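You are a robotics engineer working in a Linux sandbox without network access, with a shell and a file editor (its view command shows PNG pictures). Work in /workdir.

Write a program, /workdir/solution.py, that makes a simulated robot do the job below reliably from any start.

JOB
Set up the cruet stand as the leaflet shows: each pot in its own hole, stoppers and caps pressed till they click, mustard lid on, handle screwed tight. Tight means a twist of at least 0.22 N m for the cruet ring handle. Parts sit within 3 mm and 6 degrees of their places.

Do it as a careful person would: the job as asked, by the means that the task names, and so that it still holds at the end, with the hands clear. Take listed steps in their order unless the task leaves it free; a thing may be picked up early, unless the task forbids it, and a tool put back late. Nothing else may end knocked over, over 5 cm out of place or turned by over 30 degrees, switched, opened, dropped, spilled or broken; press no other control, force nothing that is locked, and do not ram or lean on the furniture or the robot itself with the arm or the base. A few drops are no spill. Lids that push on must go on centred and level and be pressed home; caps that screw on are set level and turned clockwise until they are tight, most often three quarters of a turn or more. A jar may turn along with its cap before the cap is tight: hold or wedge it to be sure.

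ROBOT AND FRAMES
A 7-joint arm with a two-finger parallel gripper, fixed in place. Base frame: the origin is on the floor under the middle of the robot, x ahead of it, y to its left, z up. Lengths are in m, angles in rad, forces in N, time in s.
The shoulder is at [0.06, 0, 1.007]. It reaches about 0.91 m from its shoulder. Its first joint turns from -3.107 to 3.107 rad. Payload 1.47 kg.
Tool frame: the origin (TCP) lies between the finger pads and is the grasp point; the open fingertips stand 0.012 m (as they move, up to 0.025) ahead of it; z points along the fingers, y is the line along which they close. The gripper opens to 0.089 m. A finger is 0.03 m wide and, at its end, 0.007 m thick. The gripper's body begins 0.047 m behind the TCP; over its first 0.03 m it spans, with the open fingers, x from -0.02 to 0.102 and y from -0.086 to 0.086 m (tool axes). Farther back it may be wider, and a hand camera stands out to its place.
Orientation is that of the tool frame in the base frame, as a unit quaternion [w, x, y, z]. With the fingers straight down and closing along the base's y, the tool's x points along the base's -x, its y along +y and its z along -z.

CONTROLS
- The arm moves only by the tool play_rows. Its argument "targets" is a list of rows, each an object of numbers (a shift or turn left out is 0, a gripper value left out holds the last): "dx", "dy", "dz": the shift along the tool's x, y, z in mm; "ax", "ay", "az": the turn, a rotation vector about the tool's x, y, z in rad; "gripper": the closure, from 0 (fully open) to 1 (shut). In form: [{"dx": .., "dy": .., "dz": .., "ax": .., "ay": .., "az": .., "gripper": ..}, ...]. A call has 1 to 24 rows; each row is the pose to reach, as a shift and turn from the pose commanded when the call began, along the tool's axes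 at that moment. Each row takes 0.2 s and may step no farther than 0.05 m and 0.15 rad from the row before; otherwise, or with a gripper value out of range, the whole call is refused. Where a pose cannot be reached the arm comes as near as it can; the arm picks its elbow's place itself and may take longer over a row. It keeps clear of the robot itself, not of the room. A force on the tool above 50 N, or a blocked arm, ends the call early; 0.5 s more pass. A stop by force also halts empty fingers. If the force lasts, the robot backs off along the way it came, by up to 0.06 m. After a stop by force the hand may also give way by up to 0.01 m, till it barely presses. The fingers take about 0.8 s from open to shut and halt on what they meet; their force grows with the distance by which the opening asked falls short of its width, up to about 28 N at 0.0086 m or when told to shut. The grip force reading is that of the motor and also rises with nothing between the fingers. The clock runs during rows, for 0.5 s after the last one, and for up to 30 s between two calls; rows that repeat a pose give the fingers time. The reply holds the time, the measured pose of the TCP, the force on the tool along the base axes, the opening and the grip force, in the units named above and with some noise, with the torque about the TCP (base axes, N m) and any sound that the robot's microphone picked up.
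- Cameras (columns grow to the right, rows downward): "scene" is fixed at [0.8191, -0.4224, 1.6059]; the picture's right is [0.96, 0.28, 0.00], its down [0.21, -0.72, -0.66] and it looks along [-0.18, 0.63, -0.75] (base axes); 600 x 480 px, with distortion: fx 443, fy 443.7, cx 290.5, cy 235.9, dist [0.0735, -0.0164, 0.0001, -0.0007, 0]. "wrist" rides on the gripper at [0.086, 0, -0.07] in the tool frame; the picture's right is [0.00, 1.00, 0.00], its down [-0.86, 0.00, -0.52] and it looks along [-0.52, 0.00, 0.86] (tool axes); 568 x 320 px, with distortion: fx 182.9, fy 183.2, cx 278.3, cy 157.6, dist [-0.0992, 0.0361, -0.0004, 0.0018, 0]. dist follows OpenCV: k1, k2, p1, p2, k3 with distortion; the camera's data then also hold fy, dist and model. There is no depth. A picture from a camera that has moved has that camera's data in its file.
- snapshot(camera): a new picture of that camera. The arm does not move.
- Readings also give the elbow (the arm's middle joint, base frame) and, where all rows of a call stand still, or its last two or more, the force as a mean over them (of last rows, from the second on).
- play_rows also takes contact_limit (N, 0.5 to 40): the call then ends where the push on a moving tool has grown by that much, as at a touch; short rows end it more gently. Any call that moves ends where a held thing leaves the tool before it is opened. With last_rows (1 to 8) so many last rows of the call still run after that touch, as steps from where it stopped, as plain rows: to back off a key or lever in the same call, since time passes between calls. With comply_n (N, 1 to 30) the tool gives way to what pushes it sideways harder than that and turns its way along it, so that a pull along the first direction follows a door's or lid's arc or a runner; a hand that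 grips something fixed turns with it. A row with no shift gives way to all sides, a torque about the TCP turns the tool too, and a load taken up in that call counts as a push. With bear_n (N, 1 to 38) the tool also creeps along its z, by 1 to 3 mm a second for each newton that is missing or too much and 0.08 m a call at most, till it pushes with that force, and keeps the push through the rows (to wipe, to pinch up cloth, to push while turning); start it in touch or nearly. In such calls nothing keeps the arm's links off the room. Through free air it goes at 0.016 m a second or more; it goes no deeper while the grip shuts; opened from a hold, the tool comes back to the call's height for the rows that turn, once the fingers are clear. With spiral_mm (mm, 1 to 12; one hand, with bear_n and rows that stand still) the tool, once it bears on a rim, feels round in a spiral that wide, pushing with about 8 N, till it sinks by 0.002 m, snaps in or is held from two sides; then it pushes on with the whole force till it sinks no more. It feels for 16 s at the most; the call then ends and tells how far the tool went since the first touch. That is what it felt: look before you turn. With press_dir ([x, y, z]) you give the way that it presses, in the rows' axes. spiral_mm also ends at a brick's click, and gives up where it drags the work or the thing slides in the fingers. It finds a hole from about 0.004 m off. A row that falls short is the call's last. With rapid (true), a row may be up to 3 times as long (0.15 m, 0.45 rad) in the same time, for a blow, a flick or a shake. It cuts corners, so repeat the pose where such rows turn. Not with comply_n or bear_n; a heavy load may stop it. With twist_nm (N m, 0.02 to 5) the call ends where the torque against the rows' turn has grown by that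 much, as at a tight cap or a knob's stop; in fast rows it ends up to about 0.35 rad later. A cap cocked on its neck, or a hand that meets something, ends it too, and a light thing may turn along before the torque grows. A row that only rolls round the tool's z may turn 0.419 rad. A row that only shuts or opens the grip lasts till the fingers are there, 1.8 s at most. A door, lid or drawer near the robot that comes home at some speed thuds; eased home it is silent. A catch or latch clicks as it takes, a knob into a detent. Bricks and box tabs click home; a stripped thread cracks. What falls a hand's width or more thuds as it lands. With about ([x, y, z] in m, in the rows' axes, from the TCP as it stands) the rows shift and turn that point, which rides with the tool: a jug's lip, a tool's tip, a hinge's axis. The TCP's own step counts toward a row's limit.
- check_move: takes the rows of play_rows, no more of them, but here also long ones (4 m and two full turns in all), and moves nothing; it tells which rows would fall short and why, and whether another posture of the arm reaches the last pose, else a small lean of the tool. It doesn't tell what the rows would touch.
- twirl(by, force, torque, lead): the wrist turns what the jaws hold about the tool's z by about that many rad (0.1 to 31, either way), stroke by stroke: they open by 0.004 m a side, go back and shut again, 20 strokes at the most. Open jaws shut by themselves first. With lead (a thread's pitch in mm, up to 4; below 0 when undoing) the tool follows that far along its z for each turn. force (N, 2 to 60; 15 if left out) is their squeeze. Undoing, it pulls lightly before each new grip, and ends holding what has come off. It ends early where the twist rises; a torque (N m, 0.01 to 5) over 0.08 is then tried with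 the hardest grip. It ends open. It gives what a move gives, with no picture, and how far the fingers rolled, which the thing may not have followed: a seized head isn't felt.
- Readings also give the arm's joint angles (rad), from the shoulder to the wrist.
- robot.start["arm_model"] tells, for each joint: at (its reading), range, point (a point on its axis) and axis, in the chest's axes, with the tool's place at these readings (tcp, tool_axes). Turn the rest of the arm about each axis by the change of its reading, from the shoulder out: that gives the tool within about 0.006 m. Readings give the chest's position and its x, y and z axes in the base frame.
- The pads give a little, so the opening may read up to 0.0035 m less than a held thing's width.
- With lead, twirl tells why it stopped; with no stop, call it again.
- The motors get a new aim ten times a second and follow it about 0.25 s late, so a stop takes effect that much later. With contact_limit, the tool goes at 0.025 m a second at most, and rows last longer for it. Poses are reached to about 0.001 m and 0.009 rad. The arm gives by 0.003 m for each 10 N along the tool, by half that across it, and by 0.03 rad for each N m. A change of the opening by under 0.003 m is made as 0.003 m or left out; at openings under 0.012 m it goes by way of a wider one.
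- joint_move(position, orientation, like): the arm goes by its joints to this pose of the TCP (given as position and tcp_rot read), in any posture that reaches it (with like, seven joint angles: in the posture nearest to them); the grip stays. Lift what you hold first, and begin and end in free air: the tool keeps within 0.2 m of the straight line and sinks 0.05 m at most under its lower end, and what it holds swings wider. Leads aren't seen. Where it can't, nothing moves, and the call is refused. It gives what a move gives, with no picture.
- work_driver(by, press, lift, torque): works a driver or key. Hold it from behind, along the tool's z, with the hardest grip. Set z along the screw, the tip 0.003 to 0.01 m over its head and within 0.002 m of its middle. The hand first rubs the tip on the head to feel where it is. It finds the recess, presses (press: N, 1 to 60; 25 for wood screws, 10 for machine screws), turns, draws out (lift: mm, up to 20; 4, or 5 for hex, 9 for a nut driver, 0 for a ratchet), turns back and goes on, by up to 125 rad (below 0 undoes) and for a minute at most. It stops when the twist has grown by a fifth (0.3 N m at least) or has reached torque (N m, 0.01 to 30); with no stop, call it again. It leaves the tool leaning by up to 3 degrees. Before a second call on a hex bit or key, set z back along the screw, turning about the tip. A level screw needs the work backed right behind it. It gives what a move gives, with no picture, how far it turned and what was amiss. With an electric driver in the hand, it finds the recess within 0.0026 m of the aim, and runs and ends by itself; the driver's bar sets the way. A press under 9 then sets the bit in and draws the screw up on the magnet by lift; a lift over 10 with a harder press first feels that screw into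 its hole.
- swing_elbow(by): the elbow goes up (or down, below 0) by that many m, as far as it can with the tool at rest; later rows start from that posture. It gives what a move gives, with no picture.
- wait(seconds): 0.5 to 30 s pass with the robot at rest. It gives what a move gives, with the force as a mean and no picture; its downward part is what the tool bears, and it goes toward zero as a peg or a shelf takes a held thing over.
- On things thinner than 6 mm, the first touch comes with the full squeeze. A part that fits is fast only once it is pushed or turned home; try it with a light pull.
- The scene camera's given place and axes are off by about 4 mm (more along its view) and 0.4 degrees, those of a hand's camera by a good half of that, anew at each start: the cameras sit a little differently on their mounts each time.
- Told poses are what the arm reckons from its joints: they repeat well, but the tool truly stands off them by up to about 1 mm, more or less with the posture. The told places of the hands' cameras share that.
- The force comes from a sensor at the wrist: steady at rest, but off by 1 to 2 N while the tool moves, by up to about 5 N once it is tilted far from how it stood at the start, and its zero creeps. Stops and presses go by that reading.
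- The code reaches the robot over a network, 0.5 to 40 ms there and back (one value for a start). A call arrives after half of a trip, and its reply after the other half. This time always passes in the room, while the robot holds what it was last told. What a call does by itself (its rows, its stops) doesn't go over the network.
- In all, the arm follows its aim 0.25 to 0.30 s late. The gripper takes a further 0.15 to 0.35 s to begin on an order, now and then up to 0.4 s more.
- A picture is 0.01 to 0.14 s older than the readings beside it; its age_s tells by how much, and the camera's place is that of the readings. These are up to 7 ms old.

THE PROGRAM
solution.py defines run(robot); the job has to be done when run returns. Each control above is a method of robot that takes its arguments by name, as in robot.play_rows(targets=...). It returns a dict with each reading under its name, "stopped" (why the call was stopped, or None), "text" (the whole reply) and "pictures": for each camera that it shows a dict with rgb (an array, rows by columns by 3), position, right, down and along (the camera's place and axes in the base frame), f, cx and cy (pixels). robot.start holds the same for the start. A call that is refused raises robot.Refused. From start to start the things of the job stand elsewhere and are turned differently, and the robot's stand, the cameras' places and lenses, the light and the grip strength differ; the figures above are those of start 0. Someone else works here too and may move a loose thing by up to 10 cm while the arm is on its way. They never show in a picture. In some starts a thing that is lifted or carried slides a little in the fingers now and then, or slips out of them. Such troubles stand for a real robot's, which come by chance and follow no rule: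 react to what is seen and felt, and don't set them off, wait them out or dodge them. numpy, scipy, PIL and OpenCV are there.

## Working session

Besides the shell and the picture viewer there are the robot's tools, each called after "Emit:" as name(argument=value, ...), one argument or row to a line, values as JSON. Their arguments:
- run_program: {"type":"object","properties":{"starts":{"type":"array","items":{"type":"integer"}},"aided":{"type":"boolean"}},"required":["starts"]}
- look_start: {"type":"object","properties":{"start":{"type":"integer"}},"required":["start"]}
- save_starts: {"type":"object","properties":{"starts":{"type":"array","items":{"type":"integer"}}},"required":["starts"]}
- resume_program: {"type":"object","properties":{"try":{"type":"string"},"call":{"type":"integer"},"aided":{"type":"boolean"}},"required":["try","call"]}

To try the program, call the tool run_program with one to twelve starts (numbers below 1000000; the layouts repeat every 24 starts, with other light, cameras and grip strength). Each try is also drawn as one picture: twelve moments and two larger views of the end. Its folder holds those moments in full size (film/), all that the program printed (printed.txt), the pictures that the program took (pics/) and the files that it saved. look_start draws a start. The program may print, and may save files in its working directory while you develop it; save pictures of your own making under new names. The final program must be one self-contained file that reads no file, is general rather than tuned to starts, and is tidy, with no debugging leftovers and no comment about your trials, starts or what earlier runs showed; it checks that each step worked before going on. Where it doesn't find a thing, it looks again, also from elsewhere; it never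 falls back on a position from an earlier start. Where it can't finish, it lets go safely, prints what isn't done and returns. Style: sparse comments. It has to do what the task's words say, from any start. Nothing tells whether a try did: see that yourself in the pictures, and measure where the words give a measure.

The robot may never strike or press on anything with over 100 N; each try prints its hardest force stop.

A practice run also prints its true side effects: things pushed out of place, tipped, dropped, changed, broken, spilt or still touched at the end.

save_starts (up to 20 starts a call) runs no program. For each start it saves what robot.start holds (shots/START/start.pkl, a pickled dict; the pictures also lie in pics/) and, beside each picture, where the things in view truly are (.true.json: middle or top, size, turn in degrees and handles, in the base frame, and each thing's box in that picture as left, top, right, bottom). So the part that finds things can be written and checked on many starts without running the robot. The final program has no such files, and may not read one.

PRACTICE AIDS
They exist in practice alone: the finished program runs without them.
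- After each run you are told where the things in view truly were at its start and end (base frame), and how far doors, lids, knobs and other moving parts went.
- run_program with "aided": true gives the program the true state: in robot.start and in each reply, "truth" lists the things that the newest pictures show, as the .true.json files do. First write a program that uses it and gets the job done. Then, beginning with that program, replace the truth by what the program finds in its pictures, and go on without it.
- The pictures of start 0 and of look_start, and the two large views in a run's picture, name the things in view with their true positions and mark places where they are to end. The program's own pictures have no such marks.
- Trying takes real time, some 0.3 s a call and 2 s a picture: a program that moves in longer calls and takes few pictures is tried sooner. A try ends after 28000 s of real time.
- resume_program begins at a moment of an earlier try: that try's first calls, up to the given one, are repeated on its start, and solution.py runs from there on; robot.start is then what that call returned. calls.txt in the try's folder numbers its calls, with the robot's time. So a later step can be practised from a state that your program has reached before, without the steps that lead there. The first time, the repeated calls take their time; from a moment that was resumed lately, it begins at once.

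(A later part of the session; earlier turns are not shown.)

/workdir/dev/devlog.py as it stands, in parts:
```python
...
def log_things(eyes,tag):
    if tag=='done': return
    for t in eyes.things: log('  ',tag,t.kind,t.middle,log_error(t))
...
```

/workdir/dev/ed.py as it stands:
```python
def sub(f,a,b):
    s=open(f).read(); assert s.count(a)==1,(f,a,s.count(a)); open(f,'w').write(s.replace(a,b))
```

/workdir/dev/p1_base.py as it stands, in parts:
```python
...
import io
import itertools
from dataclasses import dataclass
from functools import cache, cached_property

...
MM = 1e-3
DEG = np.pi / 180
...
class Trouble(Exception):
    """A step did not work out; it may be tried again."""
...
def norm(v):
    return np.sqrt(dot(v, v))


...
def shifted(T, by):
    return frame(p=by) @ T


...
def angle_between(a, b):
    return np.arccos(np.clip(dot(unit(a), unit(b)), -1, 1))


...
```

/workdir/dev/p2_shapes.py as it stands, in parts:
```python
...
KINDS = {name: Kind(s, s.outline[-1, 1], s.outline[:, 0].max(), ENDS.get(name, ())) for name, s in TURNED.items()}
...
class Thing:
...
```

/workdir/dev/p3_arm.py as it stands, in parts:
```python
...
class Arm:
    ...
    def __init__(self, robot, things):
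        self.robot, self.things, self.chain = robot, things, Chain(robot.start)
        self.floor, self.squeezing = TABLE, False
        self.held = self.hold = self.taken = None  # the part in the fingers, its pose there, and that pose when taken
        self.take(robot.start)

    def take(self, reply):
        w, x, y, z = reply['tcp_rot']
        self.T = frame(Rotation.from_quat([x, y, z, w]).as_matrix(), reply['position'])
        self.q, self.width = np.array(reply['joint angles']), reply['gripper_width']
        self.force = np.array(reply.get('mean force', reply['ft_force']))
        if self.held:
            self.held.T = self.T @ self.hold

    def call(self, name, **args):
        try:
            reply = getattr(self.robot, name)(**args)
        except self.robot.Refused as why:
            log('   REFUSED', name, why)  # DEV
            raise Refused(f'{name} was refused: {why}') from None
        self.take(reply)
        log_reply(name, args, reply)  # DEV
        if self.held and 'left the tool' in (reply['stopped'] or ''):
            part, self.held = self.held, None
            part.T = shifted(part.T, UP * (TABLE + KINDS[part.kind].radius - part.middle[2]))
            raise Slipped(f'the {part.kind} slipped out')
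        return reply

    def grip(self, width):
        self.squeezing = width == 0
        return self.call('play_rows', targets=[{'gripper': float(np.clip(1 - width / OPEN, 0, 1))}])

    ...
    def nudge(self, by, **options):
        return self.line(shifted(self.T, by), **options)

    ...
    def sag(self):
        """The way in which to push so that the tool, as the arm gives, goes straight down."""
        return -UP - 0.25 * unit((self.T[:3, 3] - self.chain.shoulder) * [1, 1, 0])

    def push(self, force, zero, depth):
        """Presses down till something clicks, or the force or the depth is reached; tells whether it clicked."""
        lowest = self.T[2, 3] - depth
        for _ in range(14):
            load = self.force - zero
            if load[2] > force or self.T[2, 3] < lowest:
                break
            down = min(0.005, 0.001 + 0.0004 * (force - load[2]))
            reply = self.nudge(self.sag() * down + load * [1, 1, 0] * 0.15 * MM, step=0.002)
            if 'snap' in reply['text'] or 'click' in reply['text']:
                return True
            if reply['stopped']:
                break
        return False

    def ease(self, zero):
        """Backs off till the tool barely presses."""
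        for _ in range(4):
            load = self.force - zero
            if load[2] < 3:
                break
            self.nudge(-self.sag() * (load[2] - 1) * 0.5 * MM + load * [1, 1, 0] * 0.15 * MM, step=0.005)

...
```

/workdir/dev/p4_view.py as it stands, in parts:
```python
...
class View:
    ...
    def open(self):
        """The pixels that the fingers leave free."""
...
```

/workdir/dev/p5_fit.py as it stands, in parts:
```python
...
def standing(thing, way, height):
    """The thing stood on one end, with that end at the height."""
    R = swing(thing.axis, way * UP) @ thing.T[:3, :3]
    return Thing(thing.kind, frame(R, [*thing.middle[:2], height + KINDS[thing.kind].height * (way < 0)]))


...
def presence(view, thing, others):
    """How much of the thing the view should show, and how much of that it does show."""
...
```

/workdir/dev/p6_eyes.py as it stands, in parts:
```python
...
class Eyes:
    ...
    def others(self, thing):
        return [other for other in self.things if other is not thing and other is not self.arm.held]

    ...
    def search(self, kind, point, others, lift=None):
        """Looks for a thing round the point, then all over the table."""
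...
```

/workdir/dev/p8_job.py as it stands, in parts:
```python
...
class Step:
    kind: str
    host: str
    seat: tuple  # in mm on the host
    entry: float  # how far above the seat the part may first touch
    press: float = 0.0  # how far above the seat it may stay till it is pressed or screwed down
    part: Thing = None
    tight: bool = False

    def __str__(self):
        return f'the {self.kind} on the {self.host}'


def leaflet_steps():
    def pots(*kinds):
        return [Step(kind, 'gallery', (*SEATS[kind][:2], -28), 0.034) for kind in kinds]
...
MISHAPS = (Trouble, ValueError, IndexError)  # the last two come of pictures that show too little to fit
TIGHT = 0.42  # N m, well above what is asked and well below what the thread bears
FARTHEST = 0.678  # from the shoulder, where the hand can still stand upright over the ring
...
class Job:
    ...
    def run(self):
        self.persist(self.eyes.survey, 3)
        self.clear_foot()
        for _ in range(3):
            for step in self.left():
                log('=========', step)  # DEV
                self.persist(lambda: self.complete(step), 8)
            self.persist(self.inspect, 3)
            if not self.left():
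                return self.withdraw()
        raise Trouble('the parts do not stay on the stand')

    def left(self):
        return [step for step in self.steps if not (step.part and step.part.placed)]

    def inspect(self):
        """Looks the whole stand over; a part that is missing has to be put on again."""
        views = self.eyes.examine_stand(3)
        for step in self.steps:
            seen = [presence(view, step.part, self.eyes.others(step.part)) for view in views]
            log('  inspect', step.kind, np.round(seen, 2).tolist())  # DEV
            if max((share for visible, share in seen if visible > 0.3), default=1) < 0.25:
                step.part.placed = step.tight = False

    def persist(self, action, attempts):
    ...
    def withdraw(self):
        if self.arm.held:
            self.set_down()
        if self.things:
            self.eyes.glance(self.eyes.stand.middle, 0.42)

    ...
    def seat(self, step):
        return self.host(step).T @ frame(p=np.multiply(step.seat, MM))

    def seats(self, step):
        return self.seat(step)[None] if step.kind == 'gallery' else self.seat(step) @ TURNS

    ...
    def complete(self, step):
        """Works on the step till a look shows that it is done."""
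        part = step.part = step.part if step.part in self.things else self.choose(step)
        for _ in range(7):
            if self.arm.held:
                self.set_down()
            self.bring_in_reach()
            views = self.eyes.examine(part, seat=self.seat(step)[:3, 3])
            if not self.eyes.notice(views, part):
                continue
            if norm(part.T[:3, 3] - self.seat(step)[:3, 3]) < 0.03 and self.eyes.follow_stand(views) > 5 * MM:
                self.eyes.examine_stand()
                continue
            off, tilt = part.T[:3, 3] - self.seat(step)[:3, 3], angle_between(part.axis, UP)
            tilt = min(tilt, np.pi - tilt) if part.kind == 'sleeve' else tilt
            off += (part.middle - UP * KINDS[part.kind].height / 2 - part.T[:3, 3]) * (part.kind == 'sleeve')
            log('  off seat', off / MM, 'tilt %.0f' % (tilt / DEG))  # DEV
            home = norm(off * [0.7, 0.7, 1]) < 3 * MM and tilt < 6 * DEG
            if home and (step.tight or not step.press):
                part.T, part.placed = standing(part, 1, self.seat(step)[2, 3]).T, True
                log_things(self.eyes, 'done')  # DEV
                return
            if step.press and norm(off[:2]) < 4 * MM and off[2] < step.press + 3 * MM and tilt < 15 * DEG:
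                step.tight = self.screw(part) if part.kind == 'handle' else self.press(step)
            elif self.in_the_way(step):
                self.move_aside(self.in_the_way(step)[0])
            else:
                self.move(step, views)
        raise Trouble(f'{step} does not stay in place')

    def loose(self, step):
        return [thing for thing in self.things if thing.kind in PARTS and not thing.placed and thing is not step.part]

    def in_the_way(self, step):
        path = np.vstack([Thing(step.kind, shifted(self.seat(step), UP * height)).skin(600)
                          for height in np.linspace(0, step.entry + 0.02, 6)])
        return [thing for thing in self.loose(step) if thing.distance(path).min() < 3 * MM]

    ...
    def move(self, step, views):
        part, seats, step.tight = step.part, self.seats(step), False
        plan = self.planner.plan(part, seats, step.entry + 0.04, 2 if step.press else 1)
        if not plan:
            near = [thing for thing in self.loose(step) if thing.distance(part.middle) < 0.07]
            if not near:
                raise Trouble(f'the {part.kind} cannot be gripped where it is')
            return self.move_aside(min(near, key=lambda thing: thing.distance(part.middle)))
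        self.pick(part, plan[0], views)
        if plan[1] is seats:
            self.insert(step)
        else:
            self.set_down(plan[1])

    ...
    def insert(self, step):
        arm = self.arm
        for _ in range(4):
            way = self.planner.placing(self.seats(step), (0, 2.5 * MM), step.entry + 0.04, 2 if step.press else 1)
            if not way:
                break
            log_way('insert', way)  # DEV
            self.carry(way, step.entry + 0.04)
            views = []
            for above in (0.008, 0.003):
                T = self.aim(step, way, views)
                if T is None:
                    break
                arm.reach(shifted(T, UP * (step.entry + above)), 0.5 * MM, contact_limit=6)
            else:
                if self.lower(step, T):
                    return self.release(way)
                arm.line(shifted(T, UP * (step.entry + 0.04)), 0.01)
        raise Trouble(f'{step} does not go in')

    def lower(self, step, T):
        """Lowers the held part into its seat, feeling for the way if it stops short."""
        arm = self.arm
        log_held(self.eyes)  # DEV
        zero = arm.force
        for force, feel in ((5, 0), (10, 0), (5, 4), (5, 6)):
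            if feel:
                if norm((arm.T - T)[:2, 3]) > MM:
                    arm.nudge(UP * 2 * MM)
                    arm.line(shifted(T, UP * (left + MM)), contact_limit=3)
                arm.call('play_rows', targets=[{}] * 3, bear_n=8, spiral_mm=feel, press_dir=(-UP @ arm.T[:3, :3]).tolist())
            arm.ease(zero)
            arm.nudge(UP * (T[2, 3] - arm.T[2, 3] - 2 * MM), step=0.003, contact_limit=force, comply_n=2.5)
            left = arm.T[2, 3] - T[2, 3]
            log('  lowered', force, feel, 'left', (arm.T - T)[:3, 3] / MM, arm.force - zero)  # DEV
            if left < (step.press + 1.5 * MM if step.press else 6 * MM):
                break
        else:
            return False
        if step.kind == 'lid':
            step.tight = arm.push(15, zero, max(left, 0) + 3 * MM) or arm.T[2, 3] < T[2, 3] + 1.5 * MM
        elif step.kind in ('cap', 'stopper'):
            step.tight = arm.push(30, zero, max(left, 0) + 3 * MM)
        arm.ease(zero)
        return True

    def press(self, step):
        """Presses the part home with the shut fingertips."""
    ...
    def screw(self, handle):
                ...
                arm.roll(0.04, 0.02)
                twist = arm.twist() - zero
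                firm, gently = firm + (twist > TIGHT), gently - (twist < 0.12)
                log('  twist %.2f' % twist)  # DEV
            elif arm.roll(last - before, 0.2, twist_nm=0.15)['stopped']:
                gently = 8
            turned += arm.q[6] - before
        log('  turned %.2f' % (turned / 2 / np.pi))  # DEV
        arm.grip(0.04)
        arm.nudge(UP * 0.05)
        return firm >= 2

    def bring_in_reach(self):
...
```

```bash
cd /workdir; for r in 024 025 026 028; do grep -H "^TROUBLE" runs/${r}_start*/log.txt | sed 's/runs\///; s/\/log.txt:TROUBLE//' | cut -c1-110 | sort | uniq -c; done; cat dev/devlog.py | head -80
```

```text
      4 024_start265 the handle is not where it was 
      2 024_start265 the handle is nowhere to be seen 
      5 024_start273 the handle is not where it was 
      3 024_start273 the handle is nowhere to be seen 
      5 024_start277 the handle is nowhere to be seen 
      5 024_start279 the handle is not where it was 
      3 024_start279 the handle is nowhere to be seen 
      1 024_start282 the handle is not where it was 
      5 024_start282 the handle is nowhere to be seen 
      1 024_start282 there is no place to look from 
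      6 024_start283 the handle is nowhere to be seen 
      4 024_start285 the handle is nowhere to be seen 
      1 024_start285 the pepper slipped out 
      3 024_start285 the sleeve is not where it was 
      1 024_start285 the sleeve slipped out 
      5 024_start287 the handle is not where it was 
      2 024_start287 the handle is nowhere to be seen 
      6 025_start274 the mustard is nowhere to be seen 
      1 025_start274 the mustard slipped out 
      8 025_start276 the vinegar cannot be gripped where it is 
      8 025_start278 the hand did not get there (out of reach) 
      2 025_start280 the pepper is not where it was 
      8 025_start281 the hand did not get there (out of reach) 
      1 025_start286 the handle is not where it was 
      1 025_start286 the vinegar slipped out 
      1 028_start303 there is no place to look from 
      1 028_start306 there is no place to look from 
      1 028_start307 the fingers missed the cap 
      8 028_start307 the stopper on the oil does not stay in place 
      1 028_start308 the hand did not get there (stopped in row 2: the force on the tool changed by as much as was ask
      5 028_start308 the stopper is not where it was 
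      1 028_start308 the stopper is nowhere to be seen 
      1 028_start308 the stopper slipped out 
      1 028_start309 there is no place to look from 
      1 028_start311 there is no place to look from 
      1 028_start329 the oil slipped out 
import os,sys,time,pickle,numpy as np
np.set_printoptions(precision=3,suppress=True,linewidth=220)
_f=None
NAMES={'cruet stand foot':'foot','cruet spacer sleeve':'sleeve','cruet gallery plate':'gallery','stoneware oil cruet':'oil','stoneware vinegar cruet':'vinegar','china salt pot':'salt','china pepper pot':'pepper','stoneware mustard pot':'mustard','mustard pot lid':'lid','cruet stopper':'stopper','shaker cap':'cap','cruet ring handle':'handle','cruet gallery board':'rails','cruet pot board':'rack','cruet stand leaflet':'leaflet'}
class _D: truth=[]; seen={}; shots=[]; job=None; calls=0; bad=0
class Abort(BaseException): pass
LIMITS=[16,2400]
def log(*a):
    global _f
    if _f is None: _f=open('log.txt','a',buffering=1) if '/runs/' in os.getcwd() else sys.stdout
    print(*a,file=_f)
    if a and isinstance(a[0],str) and a[0] in('TROUBLE','SEEK'):
        _D.bad+=1
        if _D.bad>LIMITS[0]: raise Abort('too many troubles')
def log_reply(name,args,r):
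    _D.calls+=1
    extra=[l[:110] for l in r['text'].split('\n') if not l.startswith(('clock','position','tcp_rot','ft_force','moment','gripper_w','grasp_f','joint','elbow','chest','mean'))]
    a={k:v for k,v in args.items() if k not in('targets','position','orientation','like','press_dir')}
    if 'targets' in args: a['n']=len(args['targets']); a['to']=[round(v,3 if k[0] in 'ag' else 1) for k,v in args['targets'][-1].items()]
    if 'like' in args:
        d=np.abs(np.array(args['like'])-r['joint angles']).max()
        if d>0.1: a['offlike']=round(d,2)
    log('    .',_D.calls,r['clock'],name,a,r['position'],r['ft_force'],r['gripper_width'],*extra)
    if r['clock']>LIMITS[1]: raise Abort('too long')
def dev_weights():
    return pickle.load(open('/workdir/nets/current.pkl','rb'))
def dev_start(job):
    _D.job=job; robot=job.arm.robot
    class Tap:
        start=robot.start; Refused=robot.Refused
        def __getattr__(s,n): return getattr(robot,n)
        def snapshot(s,**k):
            r=robot.snapshot(**k); _D.truth=r.get('truth') or []; _D.calls+=1; new={}
            for t in _D.truth:
                if t['name'] in NAMES: new.setdefault(NAMES[t['name']],[]).append(t)
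            for k,v in new.items(): _D.seen[k]=v if len(v)==2 or k not in('cap','stopper') else v+[t for t in _D.seen.get(k,[]) if np.abs(np.subtract(t['centre'],v[0]['centre'])).max()>.015][:1]
            return r
    job.arm.robot=Tap()
def log_view(eyes,picture,view):
    a=eyes.arm
    _D.shots.append(dict(picture,T=view.tool,q=a.q,width=a.width,truth=_D.truth,call=_D.calls,mount=eyes.mount.copy(),held=a.held and a.held.kind,hold=a.hold,things=[(t.kind,t.T,t.placed) for t in eyes.things if t is not a.held]))
    log('    . %d picture #%d'%(_D.calls,len(_D.shots)-1))
    if len(_D.shots)%25==0: dev_save()
def dev_save():
    if '/runs/' in os.getcwd(): pickle.dump(_D.shots,open('shots.pkl','wb'))
def dev_end(job): dev_save(); log('END, cpu %.0f'%time.process_time())
def log_error(th):
    c=_D.seen.get(th.kind)
    if not c: return ''
    m=th.middle-(th.T[:3,1]*.001 if th.kind=='gallery' else 0)
    t=min(c,key=lambda t:np.abs(m-t['centre']).max()); tilt=np.degrees(np.arccos(np.clip(th.axis[2],-1,1)))
    s='ERR %s tilt %.0f/%d'%(np.round((m-t['centre'])*1e3,1),tilt,t['tilt'])
    if th.kind in('foot','gallery','rack','rails','leaflet'): s+=' yaw %.1f'%((np.degrees(np.arctan2(th.T[1,0],th.T[0,0]))-t['yaw']+180)%360-180)
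    return s
def log_things(eyes,tag):
    if tag=='done': return
    for t in eyes.things: log('  ',tag,t.kind,t.middle,log_error(t))
def _lean(h): return np.degrees(np.arctan2(h[0,2],-h[2,2]))
def log_way(tag,w): log('  %s lean %.0f tilt %.0f hold %s opening %.0f away %s j7 %.1f'%(tag,_lean(w.hold),np.degrees(np.arccos(min(1,-w.T[2,2]))),w.hold[:3,3]*1e3,w.opening*1e3,w.away.round(1),w.q[6]))
def log_held(eyes): log('  hold',eyes.arm.hold[:3,3]*1e3,'lean %.1f'%_lean(eyes.arm.hold))
def log_hold(eyes,view,firm,slid,ag):
    I=np.linalg.inv(view.tool); now=type(firm)(firm.kind,view.tool@eyes.arm.hold); d=lambda t:'%s %.1f'%(((t.middle-now.middle)@view.tool[:3,:3]*1e3).round(1),_lean(I@t.T)-_lean(eyes.arm.hold))
    log('  in hand firm %.2f'%ag[0],d(firm),'slid %.2f'%ag[1],d(slid),'prior',log_error(now))
def log_trace(e):
    import traceback
    return 'BUG '+traceback.format_exc() if isinstance(e,(ValueError,IndexError)) else ''
```

```bash
cd /workdir; sed -n 445,500p runs/028_start307/log.txt | cut -c1-190; grep -B12 -A6 "no place to look" runs/028_start311/log.txt | cut -c1-170
```

```text
========= the cap on the pepper
    . 268 378.1 joint_move {} [0.5554, 0.2935, 0.9152] [0.5, 0.1, -0.2] 0.0363
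    . 269 379.1 joint_move {} [0.3952, 0.4163, 0.8383] [0.1, 0.4, 0.2] 0.0363
    . 270 picture #64
    . 271 382.5 joint_move {} [0.4428, 0.4056, 0.8393] [0.4, 0.0, -0.2] 0.0363
    . 272 picture #65
  examine cap 0.93 lead 0.21 [0.91 0.91] ERR [-1.2  0.9  1.6] tilt 0/0
  off seat [-193.293  177.035  -68.46 ] tilt 0
  plan cap direct 2.3 best 2.3 
  grasp lean 0 tilt 0 hold [ 6.     0.    28.515] opening 54 away [0. 0. 1.] j7 -2.3
    . 273 385.2 joint_move {} [0.4259, 0.416, 0.8386] [0.7, -0.2, -0.2] 0.0363
    . 274 386.4 play_rows {'n': 1, 'to': [0.392]} [0.4261, 0.4159, 0.8386] [0.6, -0.1, -0.1] 0.0545
    . 275 picture #66
  confirm 0.82 0.86 shift 1.4
  confirmed ERR [-1.2  0.5  1.5] tilt 0/0
    . 276 387.3 play_rows {'n': 1, 'to': [0.4, -0.4, 24.5, 0.002, 0.002, 0.002]} [0.4253, 0.4156, 0.8133] [0.1, -0.5, 0.0] 0.0545
    . 277 389.3 play_rows {'contact_limit': 5, 'n': 7, 'to': [-0.5, -0.1, 33.2, 0.0, 0.0, 0.002]} [0.4263, 0.4152, 0.7804] [0.5, 0.4, -0.1] 0.0545
    . 278 390.0 play_rows {'contact_limit': 5, 'n': 1, 'to': [0.5, 0.3, 2.3, 0.0, 0.0, -0.008]} [0.4252, 0.4156, 0.7784] [0.7, 0.2, -0.3] 0.0545
    . 279 390.8 play_rows {'contact_limit': 5, 'n': 1, 'to': [-0.6, -0.1, 0.3, 0.0, 0.0, 0.002]} [0.4264, 0.4155, 0.7784] [0.7, 0.1, -0.4] 0.0545
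    . 280 391.6 play_rows {'contact_limit': 5, 'n': 1, 'to': [0.6, 0.0, 0.3, 0.0, 0.0, 0.002]} [0.4251, 0.4156, 0.7772] [0.7, 0.0, -0.3] 0.0545
    . 281 392.9 play_rows {'n': 1, 'to': [1.0]} [0.425, 0.4156, 0.7771] [0.7, 0.1, -0.3] 0.0
    . 282 394.5 play_rows {'n': 1, 'to': [0.392]} [0.425, 0.4156, 0.7771] [0.6, 0.2, -0.4] 0.0535
    . 283 395.7 play_rows {'n': 3, 'to': [-0.8, -0.1, -61.0, 0.0, 0.0, 0.002]} [0.4261, 0.4148, 0.8381] [0.5, 0.2, -0.3] 0.0535
TROUBLE the fingers missed the cap 
    . 284 398.3 play_rows {'contact_limit': 15, 'n': 2, 'to': [0.0, 0.0, -50.0, 0.0, 0.0, -0.0]} [0.4267, 0.4155, 0.8889] [0.5, 0.0, -0.2] 0.0535
    . 285 399.4 joint_move {} [0.437, 0.4155, 0.8148] [0.7, 0.1, -0.6] 0.0535
    . 286 picture #67
    . 287 403.5 joint_move {} [0.403, 0.4092, 0.8145] [0.7, -0.2, -0.1] 0.0535
    . 288 picture #68
SEEK cap
    . 289 405.2 play_rows {'n': 1, 'to': [0.0]} [0.403, 0.4093, 0.8153] [0.8, -0.1, -0.2] 0.0888
    . 290 406.6 joint_move {} [0.4765, 0.4158, 0.9523] [0.5, -0.3, 0.2] 0.0888
    . 291 picture #69
    . 292 410.1 joint_move {} [0.3801, 0.4551, 0.9522] [0.4, 0.3, -0.2] 0.0888
    . 293 picture #70
    . 294 413.4 joint_move {} [0.3919, 0.4105, 0.9539] [0.6, -0.1, -0.3] 0.0888
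    . 295 416.5 joint_move {'offlike': np.float64(0.13)} [0.3983, 0.3636, 0.9524] [0.6, -0.2, -0.3] 0.0888
    . 296 picture #71
  find cap [(array([0.33 , 0.396, 0.756]), np.float64(0.87)), (array([0.184, 0.434, 0.757]), np.float64(0.89)), (array([0.319, 0.429, 0.756]), np.float64(0.04))]
    . 297 418.8 joint_move {} [0.3299, 0.4136, 0.8123] [0.6, 0.4, -0.2] 0.0888
    . 298 picture #72
    . 299 423.4 joint_move {} [0.3288, 0.3975, 0.8154] [0.5, 0.2, 0.0] 0.0888
    . 300 picture #73
  examine cap 0.93 lead 0.24 [0.93 0.89] ERR [ 0.  -0.2  0.3] tilt 0/0
  off seat [-283.079  156.932  -69.702] tilt 0
  plan cap direct 2.4 best 2.4 
  grasp lean 0 tilt 0 hold [-6.    -0.    28.515] opening 54 away [-0.  0.  1.] j7 -2.7
    . 301 425.8 play_rows {'n': 1, 'to': [0.392]} [0.3288, 0.3975, 0.8154] [0.4, 0.1, 0.0] 0.0535
    . 302 428.8 joint_move {} [0.3248, 0.3929, 0.8372] [0.7, 0.0, -0.2] 0.0535
    . 303 picture #74
  confirm 0.84 0.84 shift 0.5
  confirmed ERR [-0.  -0.1  0.3] tilt 0/0
    . 304 429.7 play_rows {'n': 1, 'to': [-0.0, -0.0, 24.4, 0.001, -0.002, 0.005]} [0.3248, 0.3925, 0.8121] [0.5, 0.2, 0.0] 0.0535
    . 305 431.7 play_rows {'contact_limit': 5, 'n': 7, 'to': [-0.3, 0.4, 33.3, -0.001, -0.004, 0.0]} [0.3254, 0.3935, 0.7794] [0.6, 0.1, -0.3] 0.0535
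    . 306 432.4 play_rows {'contact_limit': 5, 'n': 1, 'to': [0.8, -0.2, 2.6, 0.001, 0.004, -0.004]} [0.3246, 0.3929, 0.7773] [0.7, 0.1, -0.2] 0.0535
    . 307 433.2 play_rows {'contact_limit': 5, 'n': 1, 'to': [-0.2, -0.1, 0.5, 0.001, 0.004, -0.004]} [0.3243, 0.3929, 0.776] [0.9, -0.3, -0.2] 0.0535
    . 381 540.7 play_rows {'contact_limit': 6, 'n': 1, 'to': [-0.2, 0.2, -0.2, -0.002, 0.002, -0.002]} [0.5411, 0.2473, 0.8609] [-1.3, 0.3, -1.0] 0.0462
  in hand firm 0.93 [-0.2 -0.   0.3] 0.1 slid 0.93 [-0.2 -0.   0. ] 0.4 prior ERR [0.  0.4 1. ] tilt 0/1
    . 382 picture #89
  stand gallery 0.75 0.75 shift 0.5 ERR [-0.1  0.7  0. ] tilt 0/0 yaw -0.0
    . 383 541.6 play_rows {'contact_limit': 6, 'n': 1, 'to': [-4.5, 0.3, 0.6, -0.002, 0.004, 0.008]} [0.5401, 0.248, 0.857] [-1.3, 0.2, -1.1] 0.0462
    . 384 542.4 play_rows {'contact_limit': 6, 'n': 1, 'to': [-0.5, -0.5, 0.7, 0.008, -0.004, -0.005]} [0.5404, 0.2469, 0.8559] [-1.2, 0.2, -1.1] 0.0462
    . 385 543.2 play_rows {'contact_limit': 6, 'n': 1, 'to': [0.4, -0.4, -0.6, 0.0, 0.006, -0.002]} [0.5413, 0.247, 0.8561] [-1.3, 0.1, -1.0] 0.0462
  hold [-54.907   0.001  18.424] lean 79.4
    . 386 546.6 play_rows {'contact_limit': 5, 'comply_n': 2.5, 'n': 13, 'to': [-38.1, -0.4, 6.9, 0.0, 0.0, -0.0]} [0.5411, 0.248, 0.8198] [-1.8, 0.3, 0.8] 0.0462 stopped
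  lowered 5 0 left [0.368 0.508 0.427] [-0.5  0.2  1.8]
    . 387 547.8 play_rows {'n': 1, 'to': [0.243]} [0.5411, 0.248, 0.8198] [-1.6, 0.4, 0.5] 0.0677
    . 388 549.4 play_rows {'n': 5, 'to': [59.0, 0.1, -10.7, 0.0, 0.0, -0.0]} [0.5412, 0.2479, 0.8797] [-1.2, 0.3, 0.4] 0.0677
TROUBLE there is no place to look from 
    . 389 552.7 play_rows {'contact_limit': 15, 'n': 2, 'to': [49.2, 0.5, -8.9, 0.0, -0.0, -0.0]} [0.5417, 0.2476, 0.9293] [-1.4, 0.5, 0.4] 0.0677
    . 390 553.8 joint_move {} [0.5411, 0.2489, 0.9597] [-1.2, 0.4, 0.4] 0.0677
    . 391 555.2 joint_move {} [0.5366, 0.2178, 0.9255] [-0.1, -0.1, 0.1] 0.0677
    . 392 556.5 joint_move {} [0.5422, 0.2376, 0.9825] [0.7, -0.2, 0.4] 0.0677
    . 393 557.5 joint_move {} [0.5421, 0.2375, 0.9129] [0.3, -0.3, 0.6] 0.0677
    . 394 picture #90
```

```bash
cd /workdir/dev; cat ed.py; python3 - <<'E'
from ed import sub
sub('p3_arm.py',"""        self.floor, self.squeezing = TABLE, False
""","""        self.floor, self.squeezing, self.clicks = TABLE, False, 0
""")
sub('p3_arm.py',"""        self.take(reply)
        log_reply""","""        self.take(reply)
        self.clicks += 'snap' in reply['text'] or 'click' in reply['text']
        log_reply""")
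sub('p3_arm.py','''        """Presses down till something clicks, or the force or the depth is reached; tells whether it clicked."""
        lowest = self.T[2, 3] - depth
        for _ in range(14):
            load = self.force - zero
            if load[2] > force or self.T[2, 3] < lowest:
                break
            down = min(0.005, 0.001 + 0.0004 * (force - load[2]))
            reply = self.nudge(self.sag() * down + load * [1, 1, 0] * 0.15 * MM, step=0.002)
            if 'snap' in reply['text'] or 'click' in reply['text']:
                return True
            if reply['stopped']:
                break
        return False
''','''        """Presses down till something clicks, or the force or the depth is reached; gives the greatest force."""
        lowest, clicks, most = self.T[2, 3] - depth, self.clicks, 0.0
        for _ in range(14):
            load = self.force - zero
            most = max(most, load[2])
            if load[2] > force or self.T[2, 3] < lowest or self.clicks > clicks:
                break
            down = min(0.005, 0.001 + 0.0004 * (force - load[2]))
            if self.nudge(self.sag() * down + load * [1, 1, 0] * 0.15 * MM, step=0.002)['stopped']:
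                break
        return most
''')
sub('p8_job.py',"""    tight: bool = False

""","""    tight: bool = False  # felt to be home
    clicked: bool = False  # heard to be home

""")
sub('p8_job.py',"""        for _ in range(3):
            for step in self.left():
                log('=========', step)  # DEV
                self.persist(lambda: self.complete(step), 8)
            self.persist(self.inspect, 3)
            if not self.left():
                return self.withdraw()
        raise Trouble('the parts do not stay on the stand')
""","""        for _ in range(4):
            try:
                for step in self.left():
                    log('=========', step)  # DEV
                    self.persist(lambda: self.complete(step), 5)
                why = Trouble('the parts do not stay on the stand')
            except MISHAPS as trouble:
                why = trouble
            self.persist(self.inspect, 3)
            if not self.left():
                return self.withdraw()
        raise why
""")
sub('p8_job.py',"""        for step in self.steps:
            seen = [presence(view, step.part, self.eyes.others(step.part)) for view in views]
            log('  inspect', step.kind, np.round(seen, 2).tolist())  # DEV
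            if max((share for visible, share in seen if visible > 0.3), default=1) < 0.25:
                step.part.placed = step.tight = False
""","""        for step in filter(Step.done, self.steps):
            seen = [presence(view, step.part, self.eyes.others(step.part)) for view in views]
            log('  inspect', step.kind, np.round(seen, 2).tolist())  # DEV
            if max((share for visible, share in seen if visible > 0.3), default=1) < 0.25:
                step.part.placed = step.tight = step.clicked = False
""")
sub('p8_job.py',"""        return [step for step in self.steps if not (step.part and step.part.placed)]
""","""        return [step for step in self.steps if not step.done()]
""")
sub('p8_job.py',"""        return f'the {self.kind} on the {self.host}'
""","""        return f'the {self.kind} on the {self.host}'

    def done(self):
        return self.part is not None and self.part.placed
""")
sub('p8_job.py',"""            off, tilt = part.T[:3, 3] - self.seat(step)[:3, 3], angle_between(part.axis, UP)
            tilt = min(tilt, np.pi - tilt) if part.kind == 'sleeve' else tilt
            off += (part.middle - UP * KINDS[part.kind].height / 2 - part.T[:3, 3]) * (part.kind == 'sleeve')
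            log('  off seat', off / MM, 'tilt %.0f' % (tilt / DEG))  # DEV
            home = norm(off * [0.7, 0.7, 1]) < 3 * MM and tilt < 6 * DEG
            if home and (step.tight or not step.press):
                part.T, part.placed = standing(part, 1, self.seat(step)[2, 3]).T, True
                log_things(self.eyes, 'done')  # DEV
                return
            if step.press and norm(off[:2]) < 4 * MM and off[2] < step.press + 3 * MM and tilt < 15 * DEG:
                step.tight = self.screw(part) if part.kind == 'handle' else self.press(step)
            elif self.in_the_way(step):
""","""            off, tilt = self.misfit(step)
            log('  off seat', off / MM, 'tilt %.0f' % (tilt / DEG), step.tight, step.clicked)  # DEV
            miss = max(norm(off * [0.7, 0.7, 1]) / (3 * MM), tilt / (6 * DEG))
            if miss < 1 and (step.tight or not step.press) or miss < 4 and step.clicked:
                if miss > 1:
                    part.T = shifted(part.T, -off)
                part.T, part.placed = standing(part, 1, self.seat(step)[2, 3]).T, True
                return
            if step.press and norm(off[:2]) < 4 * MM and off[2] < step.press + 3 * MM and tilt < 15 * DEG:
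                (self.screw if part.kind == 'handle' else self.press)(step)
            elif self.in_the_way(step):
""")
sub('p8_job.py',"""    def loose(self, step):
""","""    def misfit(self, step):
        \"\"\"How far the part's middle is from its place, and how much the part leans.\"\"\"
        part = step.part
        off, tilt = part.middle - Thing(part.kind, self.seat(step)).middle, angle_between(part.axis, UP)
        if part.kind == 'sleeve':
            tilt = min(tilt, np.pi - tilt)
        elif part.kind == 'stopper' and tilt < 40 * DEG:  # its head hardly shows a lean, and the neck allows none
            tilt = 0.0
        return off, tilt

    def loose(self, step):
""")
sub('p8_job.py',"""        part, seats, step.tight = step.part, self.seats(step), False
""","""        part, seats = step.part, self.seats(step)
        step.tight = step.clicked = False
""")
sub('p8_job.py',"""        zero = arm.force
        for force, feel in""","""        zero, clicks = arm.force, arm.clicks
        for force, feel in""")
sub('p8_job.py',"""        if step.kind == 'lid':
            step.tight = arm.push(15, zero, max(left, 0) + 3 * MM) or arm.T[2, 3] < T[2, 3] + 1.5 * MM
        elif step.kind in ('cap', 'stopper'):
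            step.tight = arm.push(30, zero, max(left, 0) + 3 * MM)
        arm.ease(zero)
""","""        if step.kind in PUSH and arm.clicks == clicks:
            arm.push(PUSH[step.kind], zero, max(left, 0) + 3 * MM)
        step.clicked = step.kind in PUSH and arm.clicks > clicks
        step.tight = step.kind == 'lid' and arm.T[2, 3] < T[2, 3] + 1.5 * MM
        arm.ease(zero)
""")
sub('p8_job.py',"""TIGHT = 0.42""","""PUSH = {'lid': 15, 'cap': 30, 'stopper': 30}  # N, with the part still in the fingers
TIGHT = 0.42""")
sub('p8_job.py',"""        zero = arm.force
        arm.nudge(-UP * 0.012, step=0.002, contact_limit=4)
        home = arm.push(45, zero, step.press + 3 * MM) or (arm.force - zero)[2] > 30
        arm.ease(zero)
        arm.nudge(UP * 0.04)
        return home

    def screw(self, handle):
        \"\"\"Turns the ring, half a turn at a time, till it is tight.\"\"\"
        arm = self.arm
""","""        zero, clicks = arm.force, arm.clicks
        arm.nudge(-UP * 0.012, step=0.002, contact_limit=4)
        step.tight = arm.clicks > clicks or arm.push(36, zero, step.press + 3 * MM) > 30
        step.clicked = arm.clicks > clicks
        arm.ease(zero)
        arm.nudge(UP * 0.04)

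    def screw(self, step):
        \"\"\"Turns the ring, half a turn at a time, till it is tight.\"\"\"
        arm, handle = self.arm, step.part
""")
sub('p8_job.py',"""        arm.grip(0.04)
        arm.nudge(UP * 0.05)
        return firm >= 2
""","""        step.tight = firm >= 2
        arm.grip(0.04)
        arm.nudge(UP * 0.05)
""")
E
grep -n "heard" /workdir/runs/02*/log.txt | grep -v "heard: snap" | cut -c1-200 | head; grep -n "log_things" p*.py
```

```text
def sub(f,a,b):
    s=open(f).read(); assert s.count(a)==1,(f,a,s.count(a)); open(f,'w').write(s.replace(a,b))
p6_eyes.py:98:        log_things(self, 'survey')  # DEV
p6_eyes.py:113:        log_things(self, 'calibrated')  # DEV
```

```bash
cd /workdir/dev; python3 - <<'E'
from ed import sub
sub('p3_arm.py',"""        self.clicks += 'snap' in reply['text'] or 'click' in reply['text']
""","""        self.clicks += bool(re.search('heard:.*(snap|click)', reply['text']))
""")
sub('p1_base.py',"import itertools\n","import itertools\nimport re\n")
sub('p8_job.py',"""            miss = max(norm(off * [0.7, 0.7, 1]) / (3 * MM), tilt / (6 * DEG))
            if miss < 1 and (step.tight or not step.press) or miss < 4 and step.clicked:
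                if miss > 1:
                    part.T = shifted(part.T, -off)
                part.T, part.placed = standing(part, 1, self.seat(step)[2, 3]).T, True
                return
""","""            if step.clicked and norm(off) < 0.015:
                part.T, part.placed = self.seat(step), True
                return
            if (step.tight or not step.press) and norm(off * [0.7, 0.7, 1]) < 3 * MM and tilt < 6 * DEG:
                part.T, part.placed = standing(part, 1, self.seat(step)[2, 3]).T, True
                return
""")
E
grep -h "off seat" /workdir/runs/028*/log.txt | awk '{gsub(/[\[\]]/," "); if ($3*$3+$4*$4<100) print}' | sort -k5 -n | awk '{printf "%s %s %s t%s | ", $3,$4,$5,$7} END{print ""}' | fold -w 200
```

```text
0.091 0.101 -1.453 t0 | 0.953 -0.133 -1.362 t0 | -0.199 0.748 -1.033 t0 | 0.62 -1.237 -1.012 t0 | -0.45 -0.247 -0.781 t0 | -0.028 -0.313 -0.724 t0 | -0.333 -0.03 -0.623 t0 | -0.615 -0.407 -0.603 t0 | 
-0.258 -0.511 -0.542 t0 | 0.71 -0.398 -0.513 t0 | 0.181 -0.243 -0.501 t0 | 0.179 -0.189 -0.488 t0 | 0.115 0.192 -0.476 t0 | -0.048 0.693 -0.452 t0 | 0.435 0.119 -0.437 t0 | 0.643 -0.664 -0.434 t0 | 0.
088 -0.137 -0.426 t0 | 0.48 0.019 -0.401 t0 | -0.945 -0.043 -0.4 t0 | -0.008 0.074 -0.384 t0 | 0.324 -0.066 -0.378 t0 | -0.814 -0.105 -0.366 t0 | 1.177 0.549 -0.357 t0 | 0.36 0.309 -0.356 t0 | 0.555 -
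0.406 -0.351 t0 | 0.389 -0.151 -0.338 t0 | 0.509 0.179 -0.336 t0 | 0.009 0.54 -0.331 t0 | 0.266 -0.023 -0.325 t0 | 0.295 0.135 -0.323 t0 | -0.211 0.432 -0.32 t0 | 0.807 -0.63 -0.304 t0 | 0.652 -0.835 
-0.301 t0 | 0.472 -0.11 -0.297 t0 | -0.711 0.255 -0.289 t0 | 0.506 -1.057 -0.275 t0 | 0.573 0.155 -0.275 t0 | -0.194 -0.318 -0.271 t0 | -0.708 -0.203 -0.247 t0 | 0.173 -0.406 -0.234 t0 | -0.001 0.343 
-0.228 t0 | 0.649 0.589 -0.218 t0 | -0.869 0.598 -0.208 t0 | 0.13 0.276 -0.196 t0 | 0.432 0.103 -0.196 t0 | -0.259 -0.128 -0.192 t0 | -0.316 0.025 -0.172 t0 | -0.407 0.779 -0.172 t0 | 0.224 0.014 -0.1
71 t0 | 0.304 0.519 -0.171 t0 | 0.457 -0.824 -0.169 t0 | -0.195 -0.323 -0.169 t0 | -0.956 0.983 -0.146 t0 | -0.14 0.55 -0.135 t0 | 0.38 0.649 -0.133 t0 | 0.982 0.518 -0.131 t0 | 0.06 -0.179 -0.127 t0 
| 0.498 0.02 -0.127 t0 | 1.771 0.527 -0.106 t0 | -0.463 -0.22 -0.106 t0 | -0.199 -0.055 -0.104 t0 | -0.046 -0.173 -0.097 t0 | -0.178 1.56 -0.095 t0 | -0.015 -0.134 -0.091 t0 | -0.397 0.57 -0.086 t0 | 
-0.165 -0.223 -0.08 t0 | -0.376 -0.237 -0.078 t0 | 0.325 -0.092 -0.077 t0 | 0.152 -0.018 -0.073 t0 | -1.731 -0.63 -0.072 t0 | -0.036 -0.153 -0.04 t0 | -0.249 0.891 -0.037 t0 | 0.455 -0.412 -0.036 t0 |
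 0.147 0.585 -0.029 t0 | 0.505 0.853 -0.025 t0 | -0.211 0.17 -0.016 t0 | 0.56 -0.919 -0.013 t0 | 1.232 -0.58 0.036 t0 | 0.595 0.58 0.039 t0 | 0.58 -0.266 0.041 t0 | 0.256 -0.335 0.042 t0 | 0.598 -0.30
1 0.057 t0 | 0.184 0.23 0.077 t0 | 0.008 -1.173 0.083 t0 | 0.303 -0.618 0.09 t0 | 1.02 -0.085 0.109 t0 | -0.579 0.193 0.118 t0 | -0.361 -0.302 0.128 t0 | 0.044 0.185 0.129 t0 | 0.228 0.259 0.134 t0 | 
0.5 0.179 0.141 t0 | 0.196 -0.254 0.144 t0 | 0.29 -0.253 0.151 t0 | -0.203 -0.039 0.163 t0 | -0.041 0.516 0.171 t0 | -0.162 0.359 0.176 t0 | 0.289 0.029 0.191 t0 | 0.248 0.163 0.197 t0 | 0.004 0.805 0
.209 t0 | -0.856 0.496 0.215 t0 | -0.274 -0.173 0.219 t0 | 0.245 0.229 0.226 t0 | 0.415 0.293 0.229 t0 | 0.371 -0.205 0.232 t0 | 0.763 -0.056 0.234 t0 | 0.448 1.297 0.241 t0 | 0.067 0.307 0.245 t0 | 0
.709 0.372 0.265 t0 | 1.193 -0.219 0.266 t0 | -0.272 0.276 0.27 t0 | 0.12 -0.051 0.281 t0 | -0.229 -0.362 0.283 t0 | 0.313 -0.605 0.285 t0 | 0.227 1.003 0.285 t0 | -1.314 -0.439 0.291 t0 | 0.495 -0.08
8 0.295 t0 | -0.135 0.6 0.305 t0 | 0.051 0.846 0.315 t0 | 0.09 0.142 0.317 t0 | 0.424 0.093 0.327 t0 | 0.639 -0.066 0.332 t0 | -0.233 0.934 0.332 t0 | 0.295 0.573 0.332 t0 | 0.586 0.063 0.369 t0 | 0.0
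75 0.336 0.38 t0 | -0.478 0.656 0.382 t0 | 0.329 0.041 0.385 t0 | -0.55 -0.071 0.398 t0 | 0.738 0.188 0.404 t0 | 0.127 0.757 0.407 t0 | -0.121 1.057 0.423 t0 | 0.098 0.685 0.482 t0 | 0.583 -0.087 0.50
4 t0 | 0.014 0.314 0.51 t0 | -0.086 1.21 0.525 t0 | 1.619 0.981 0.533 t0 | -0.227 0.799 0.536 t0 | 0.726 -0.478 0.546 t0 | 0.468 0.176 0.553 t0 | -0.93 0.343 0.566 t0 | 0.063 0.078 0.575 t0 | -0.104 -
0.02 0.61 t0 | 0.309 0.019 0.657 t0 | 0.692 0.267 0.676 t0 | -0.145 1.362 0.679 t0 | 0.222 0.21 0.689 t0 | 0.235 1.168 0.741 t0 | 0.408 0.09 0.77 t0 | 1.027 -0.554 0.792 t0 | 0.3 0.122 0.813 t0 | 0.23
1 0.234 0.814 t0 | 0.257 0.101 0.82 t0 | 0.963 2.495 0.83 t12 | 0.051 0.261 0.861 t0 | 0.832 0.022 0.926 t0 | 0.104 -0.122 0.994 t0 | -0.393 -0.051 1.741 t0 | -0.781 5.091 1.746 t20 | 1.584 0.755 4.20
5 t0 | 0.817 -0.064 4.416 t1 | 0.666 0.203 4.617 t1 | 2.386 2.099 4.74 t1 | 0.42 -0.25 5.371 t0 | 
```

```bash
cd /workdir/dev; python3 - <<'E'
from ed import sub
sub('p8_job.py',"""            if step.clicked and norm(off) < 0.015:
                part.T, part.placed = self.seat(step), True
                return
            if (step.tight or not step.press) and norm(off * [0.7, 0.7, 1]) < 3 * MM and tilt < 6 * DEG:
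""","""            if step.fast and norm(off) < 0.015:  # what was heard and felt is surer than what is seen
                part.T, off, tilt = shifted(part.T, -off), 0 * off, 0.0
            if (step.tight or step.fast or not step.press) and norm(off * [0.7, 0.7, 1]) < 3 * MM and tilt < 6 * DEG:
""")
sub('p8_job.py',"""    tight: bool = False  # felt to be home
    clicked: bool = False  # heard to be home
""","""    tight: bool = False  # it would go no farther
    fast: bool = False  # it has clicked in, or run down its thread
""")
s=open('p8_job.py').read().replace('step.clicked','step.fast'); open('p8_job.py','w').write(s)
sub('p8_job.py',"""        step.tight = firm >= 2
""","""        step.tight = firm >= 2
        step.fast = step.tight and turned > 5 * np.pi
""")
E
cat stub.txt; cat /workdir/solution.py | head -20
```

```text
import sys
sys.path.insert(0, '/workdir/dev')
import p8_job, devlog, teach

def run(robot):
    try: p8_job.run(robot)
    except devlog.Abort as why: print('ABORT', why)
import sys
sys.path.insert(0, '/workdir/dev')
import p8_job, devlog, teach

def run(robot):
    try: p8_job.run(robot)
    except devlog.Abort as why: print('ABORT', why)
```

```bash
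cd /workdir/dev; head -30 teach.py; cat brief.sh; python3 -c "import p8_job" && echo ok
```

```text
# practice only: lets the truth stand in where the net has not learnt the view yet
from p8_job import *
import p8_job,devlog
from devlog import _D
from label import truth_thing
def true_of(th):
    c=_D.seen.get(th.kind)
    if not c: return None
    t=min(c,key=lambda t:np.abs(th.middle-t['centre']).max())
    if t['tilt']<8: t=dict(t,tilt=0)
    return truth_thing(th.kind,t)[0] if t['tilt']==0 or th.kind=='sleeve' and t['tilt']>172 else None
class TeachEyes(Eyes):
    rng=np.random.default_rng()
    def follow_stand(self,views):
        stand=self.stand; now=refine(Thing(stand.kind,stand.T),views,self.others(stand),FLAT,(8,5,3,2,1.5,1.2,1.2)); a=Patch(now,views[-1:],self.others(stand)).agreement(now)
        log('  stand %s %.2f'%(stand.kind,a),log_error(now)); t=true_of(stand)
        if t is None: return True
        t.T[2,3]=stand.T[2,3]
        if norm(now.skin(20)-t.skin(20)).max()>2.5*MM: now=t
        shift=norm(now.skin(20)-stand.skin(20)).max(); self.move_stand(now.T); return shift<5*MM
    def examine(self,thing,count=2,seat=None):
        if seat is not None and norm(thing.T[:3,3]-seat)<.035:
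            views=self.glances(thing.middle,.125+KINDS[thing.kind].bound,2,thing)
            self.glance(self.stand.middle+self.rng.normal(0,.02,3),self.rng.uniform(.2,.36),views,self.stand)
            found,a,lead=identify(thing.kind,thing.T,views,self.others(thing),seat); log('  seated %s %.2f lead %.2f'%(thing.kind,a,lead),log_error(found))
            t=true_of(thing)
            if t is not None and norm(t.middle-thing.middle)<.04:
                thing.T=t.T; log('  truly off seat',(t.T[:3,3]-seat)/MM,log_error(thing)); return views
        return super().examine(thing,count,seat)
    def notice(self,views,subject):
#!/bin/bash
# one line per step: brief.sh RUN...
for r in "$@"; do echo "### $r"; grep 'TROUBLE\|SEEK\|REFUSED\|====\|plan \|lowered [0-9]* True\|lowered 10\|turned\|press lean\|truth moved\|heard: [^s]' /workdir/runs/$r/log.txt | sed 's/.*heard/heard/; s/lowered \([0-9]*\) \(.\).* left/L\1\2/; s/plan [a-z]* direct/p/; s/press lean.*/press/; s/\] \[.*/]/' | grep -v '^ *p \([0-3]\).* best \1' | cut -c1-70 | awk '/=====/{printf " %s:",$3;next}{gsub(/  +/," ");printf " |%s",$0}' | cut -c1-${W:-900}; echo; done
ok
```

```bash
cd /workdir/dev; sed -n 30,80p teach.py
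```

```text
    def notice(self,views,subject):
        for th in self.others(subject):
            c=_D.seen.get(th.kind)
            if c and th.kind in PARTS+('foot','gallery') and (not th.placed or th is self.stand) and min(norm(th.middle-t['centre']) for t in c)>.02:
                t=true_of(th); log('  truth moved',th.kind)
                if t is not None and th.placed: t.T[2,3]=th.T[2,3]; self.move_stand(t.T)
                elif t is not None: th.T=t.T
        return True
    def confirm(self,thing,views):
        if views: return super().confirm(thing,views)
        self.look()
    def check_hold(self,view):
        hold=self.arm.hold; super().check_hold(view); self.arm.hold=hold; held=self.arm.held; now=Thing(held.kind,view.tool@hold)
        c=[t for t in _D.truth if NAMES.get(t['name'])==held.kind]
        if c and held.kind!='gallery':
            off=(min((np.array(t['centre'])-now.middle for t in c),key=norm)@view.tool[:3,:3])*[1,0,1]
            if 1.8*MM<norm(off)<.03: self.arm.hold=shifted(hold,off); log('  truth shifts the hold',off/MM)
        held.T=self.arm.T@self.arm.hold
def install():
    p8_job.Eyes=TeachEyes; old=p8_job.refine
    def refine_(host,views,others,leeway):
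        now=old(Thing(host.kind,host.T),views,others,leeway); t=true_of(host)
        host.T=now.T if t is None or norm(now.middle-t.middle)<1.3*MM else frame(host.T[:3,:3],t.T[:3,3]); log('  host by net',log_error(now))
    p8_job.refine=refine_
```

```bash
cd /workdir/dev; sed -i 's/, teach//' stub.txt; cp stub.txt ../solution.py; cat ../solution.py
```

```text
import sys
sys.path.insert(0, '/workdir/dev')
import p8_job, devlog

def run(robot):
    try: p8_job.run(robot)
    except devlog.Abort as why: print('ABORT', why)
```

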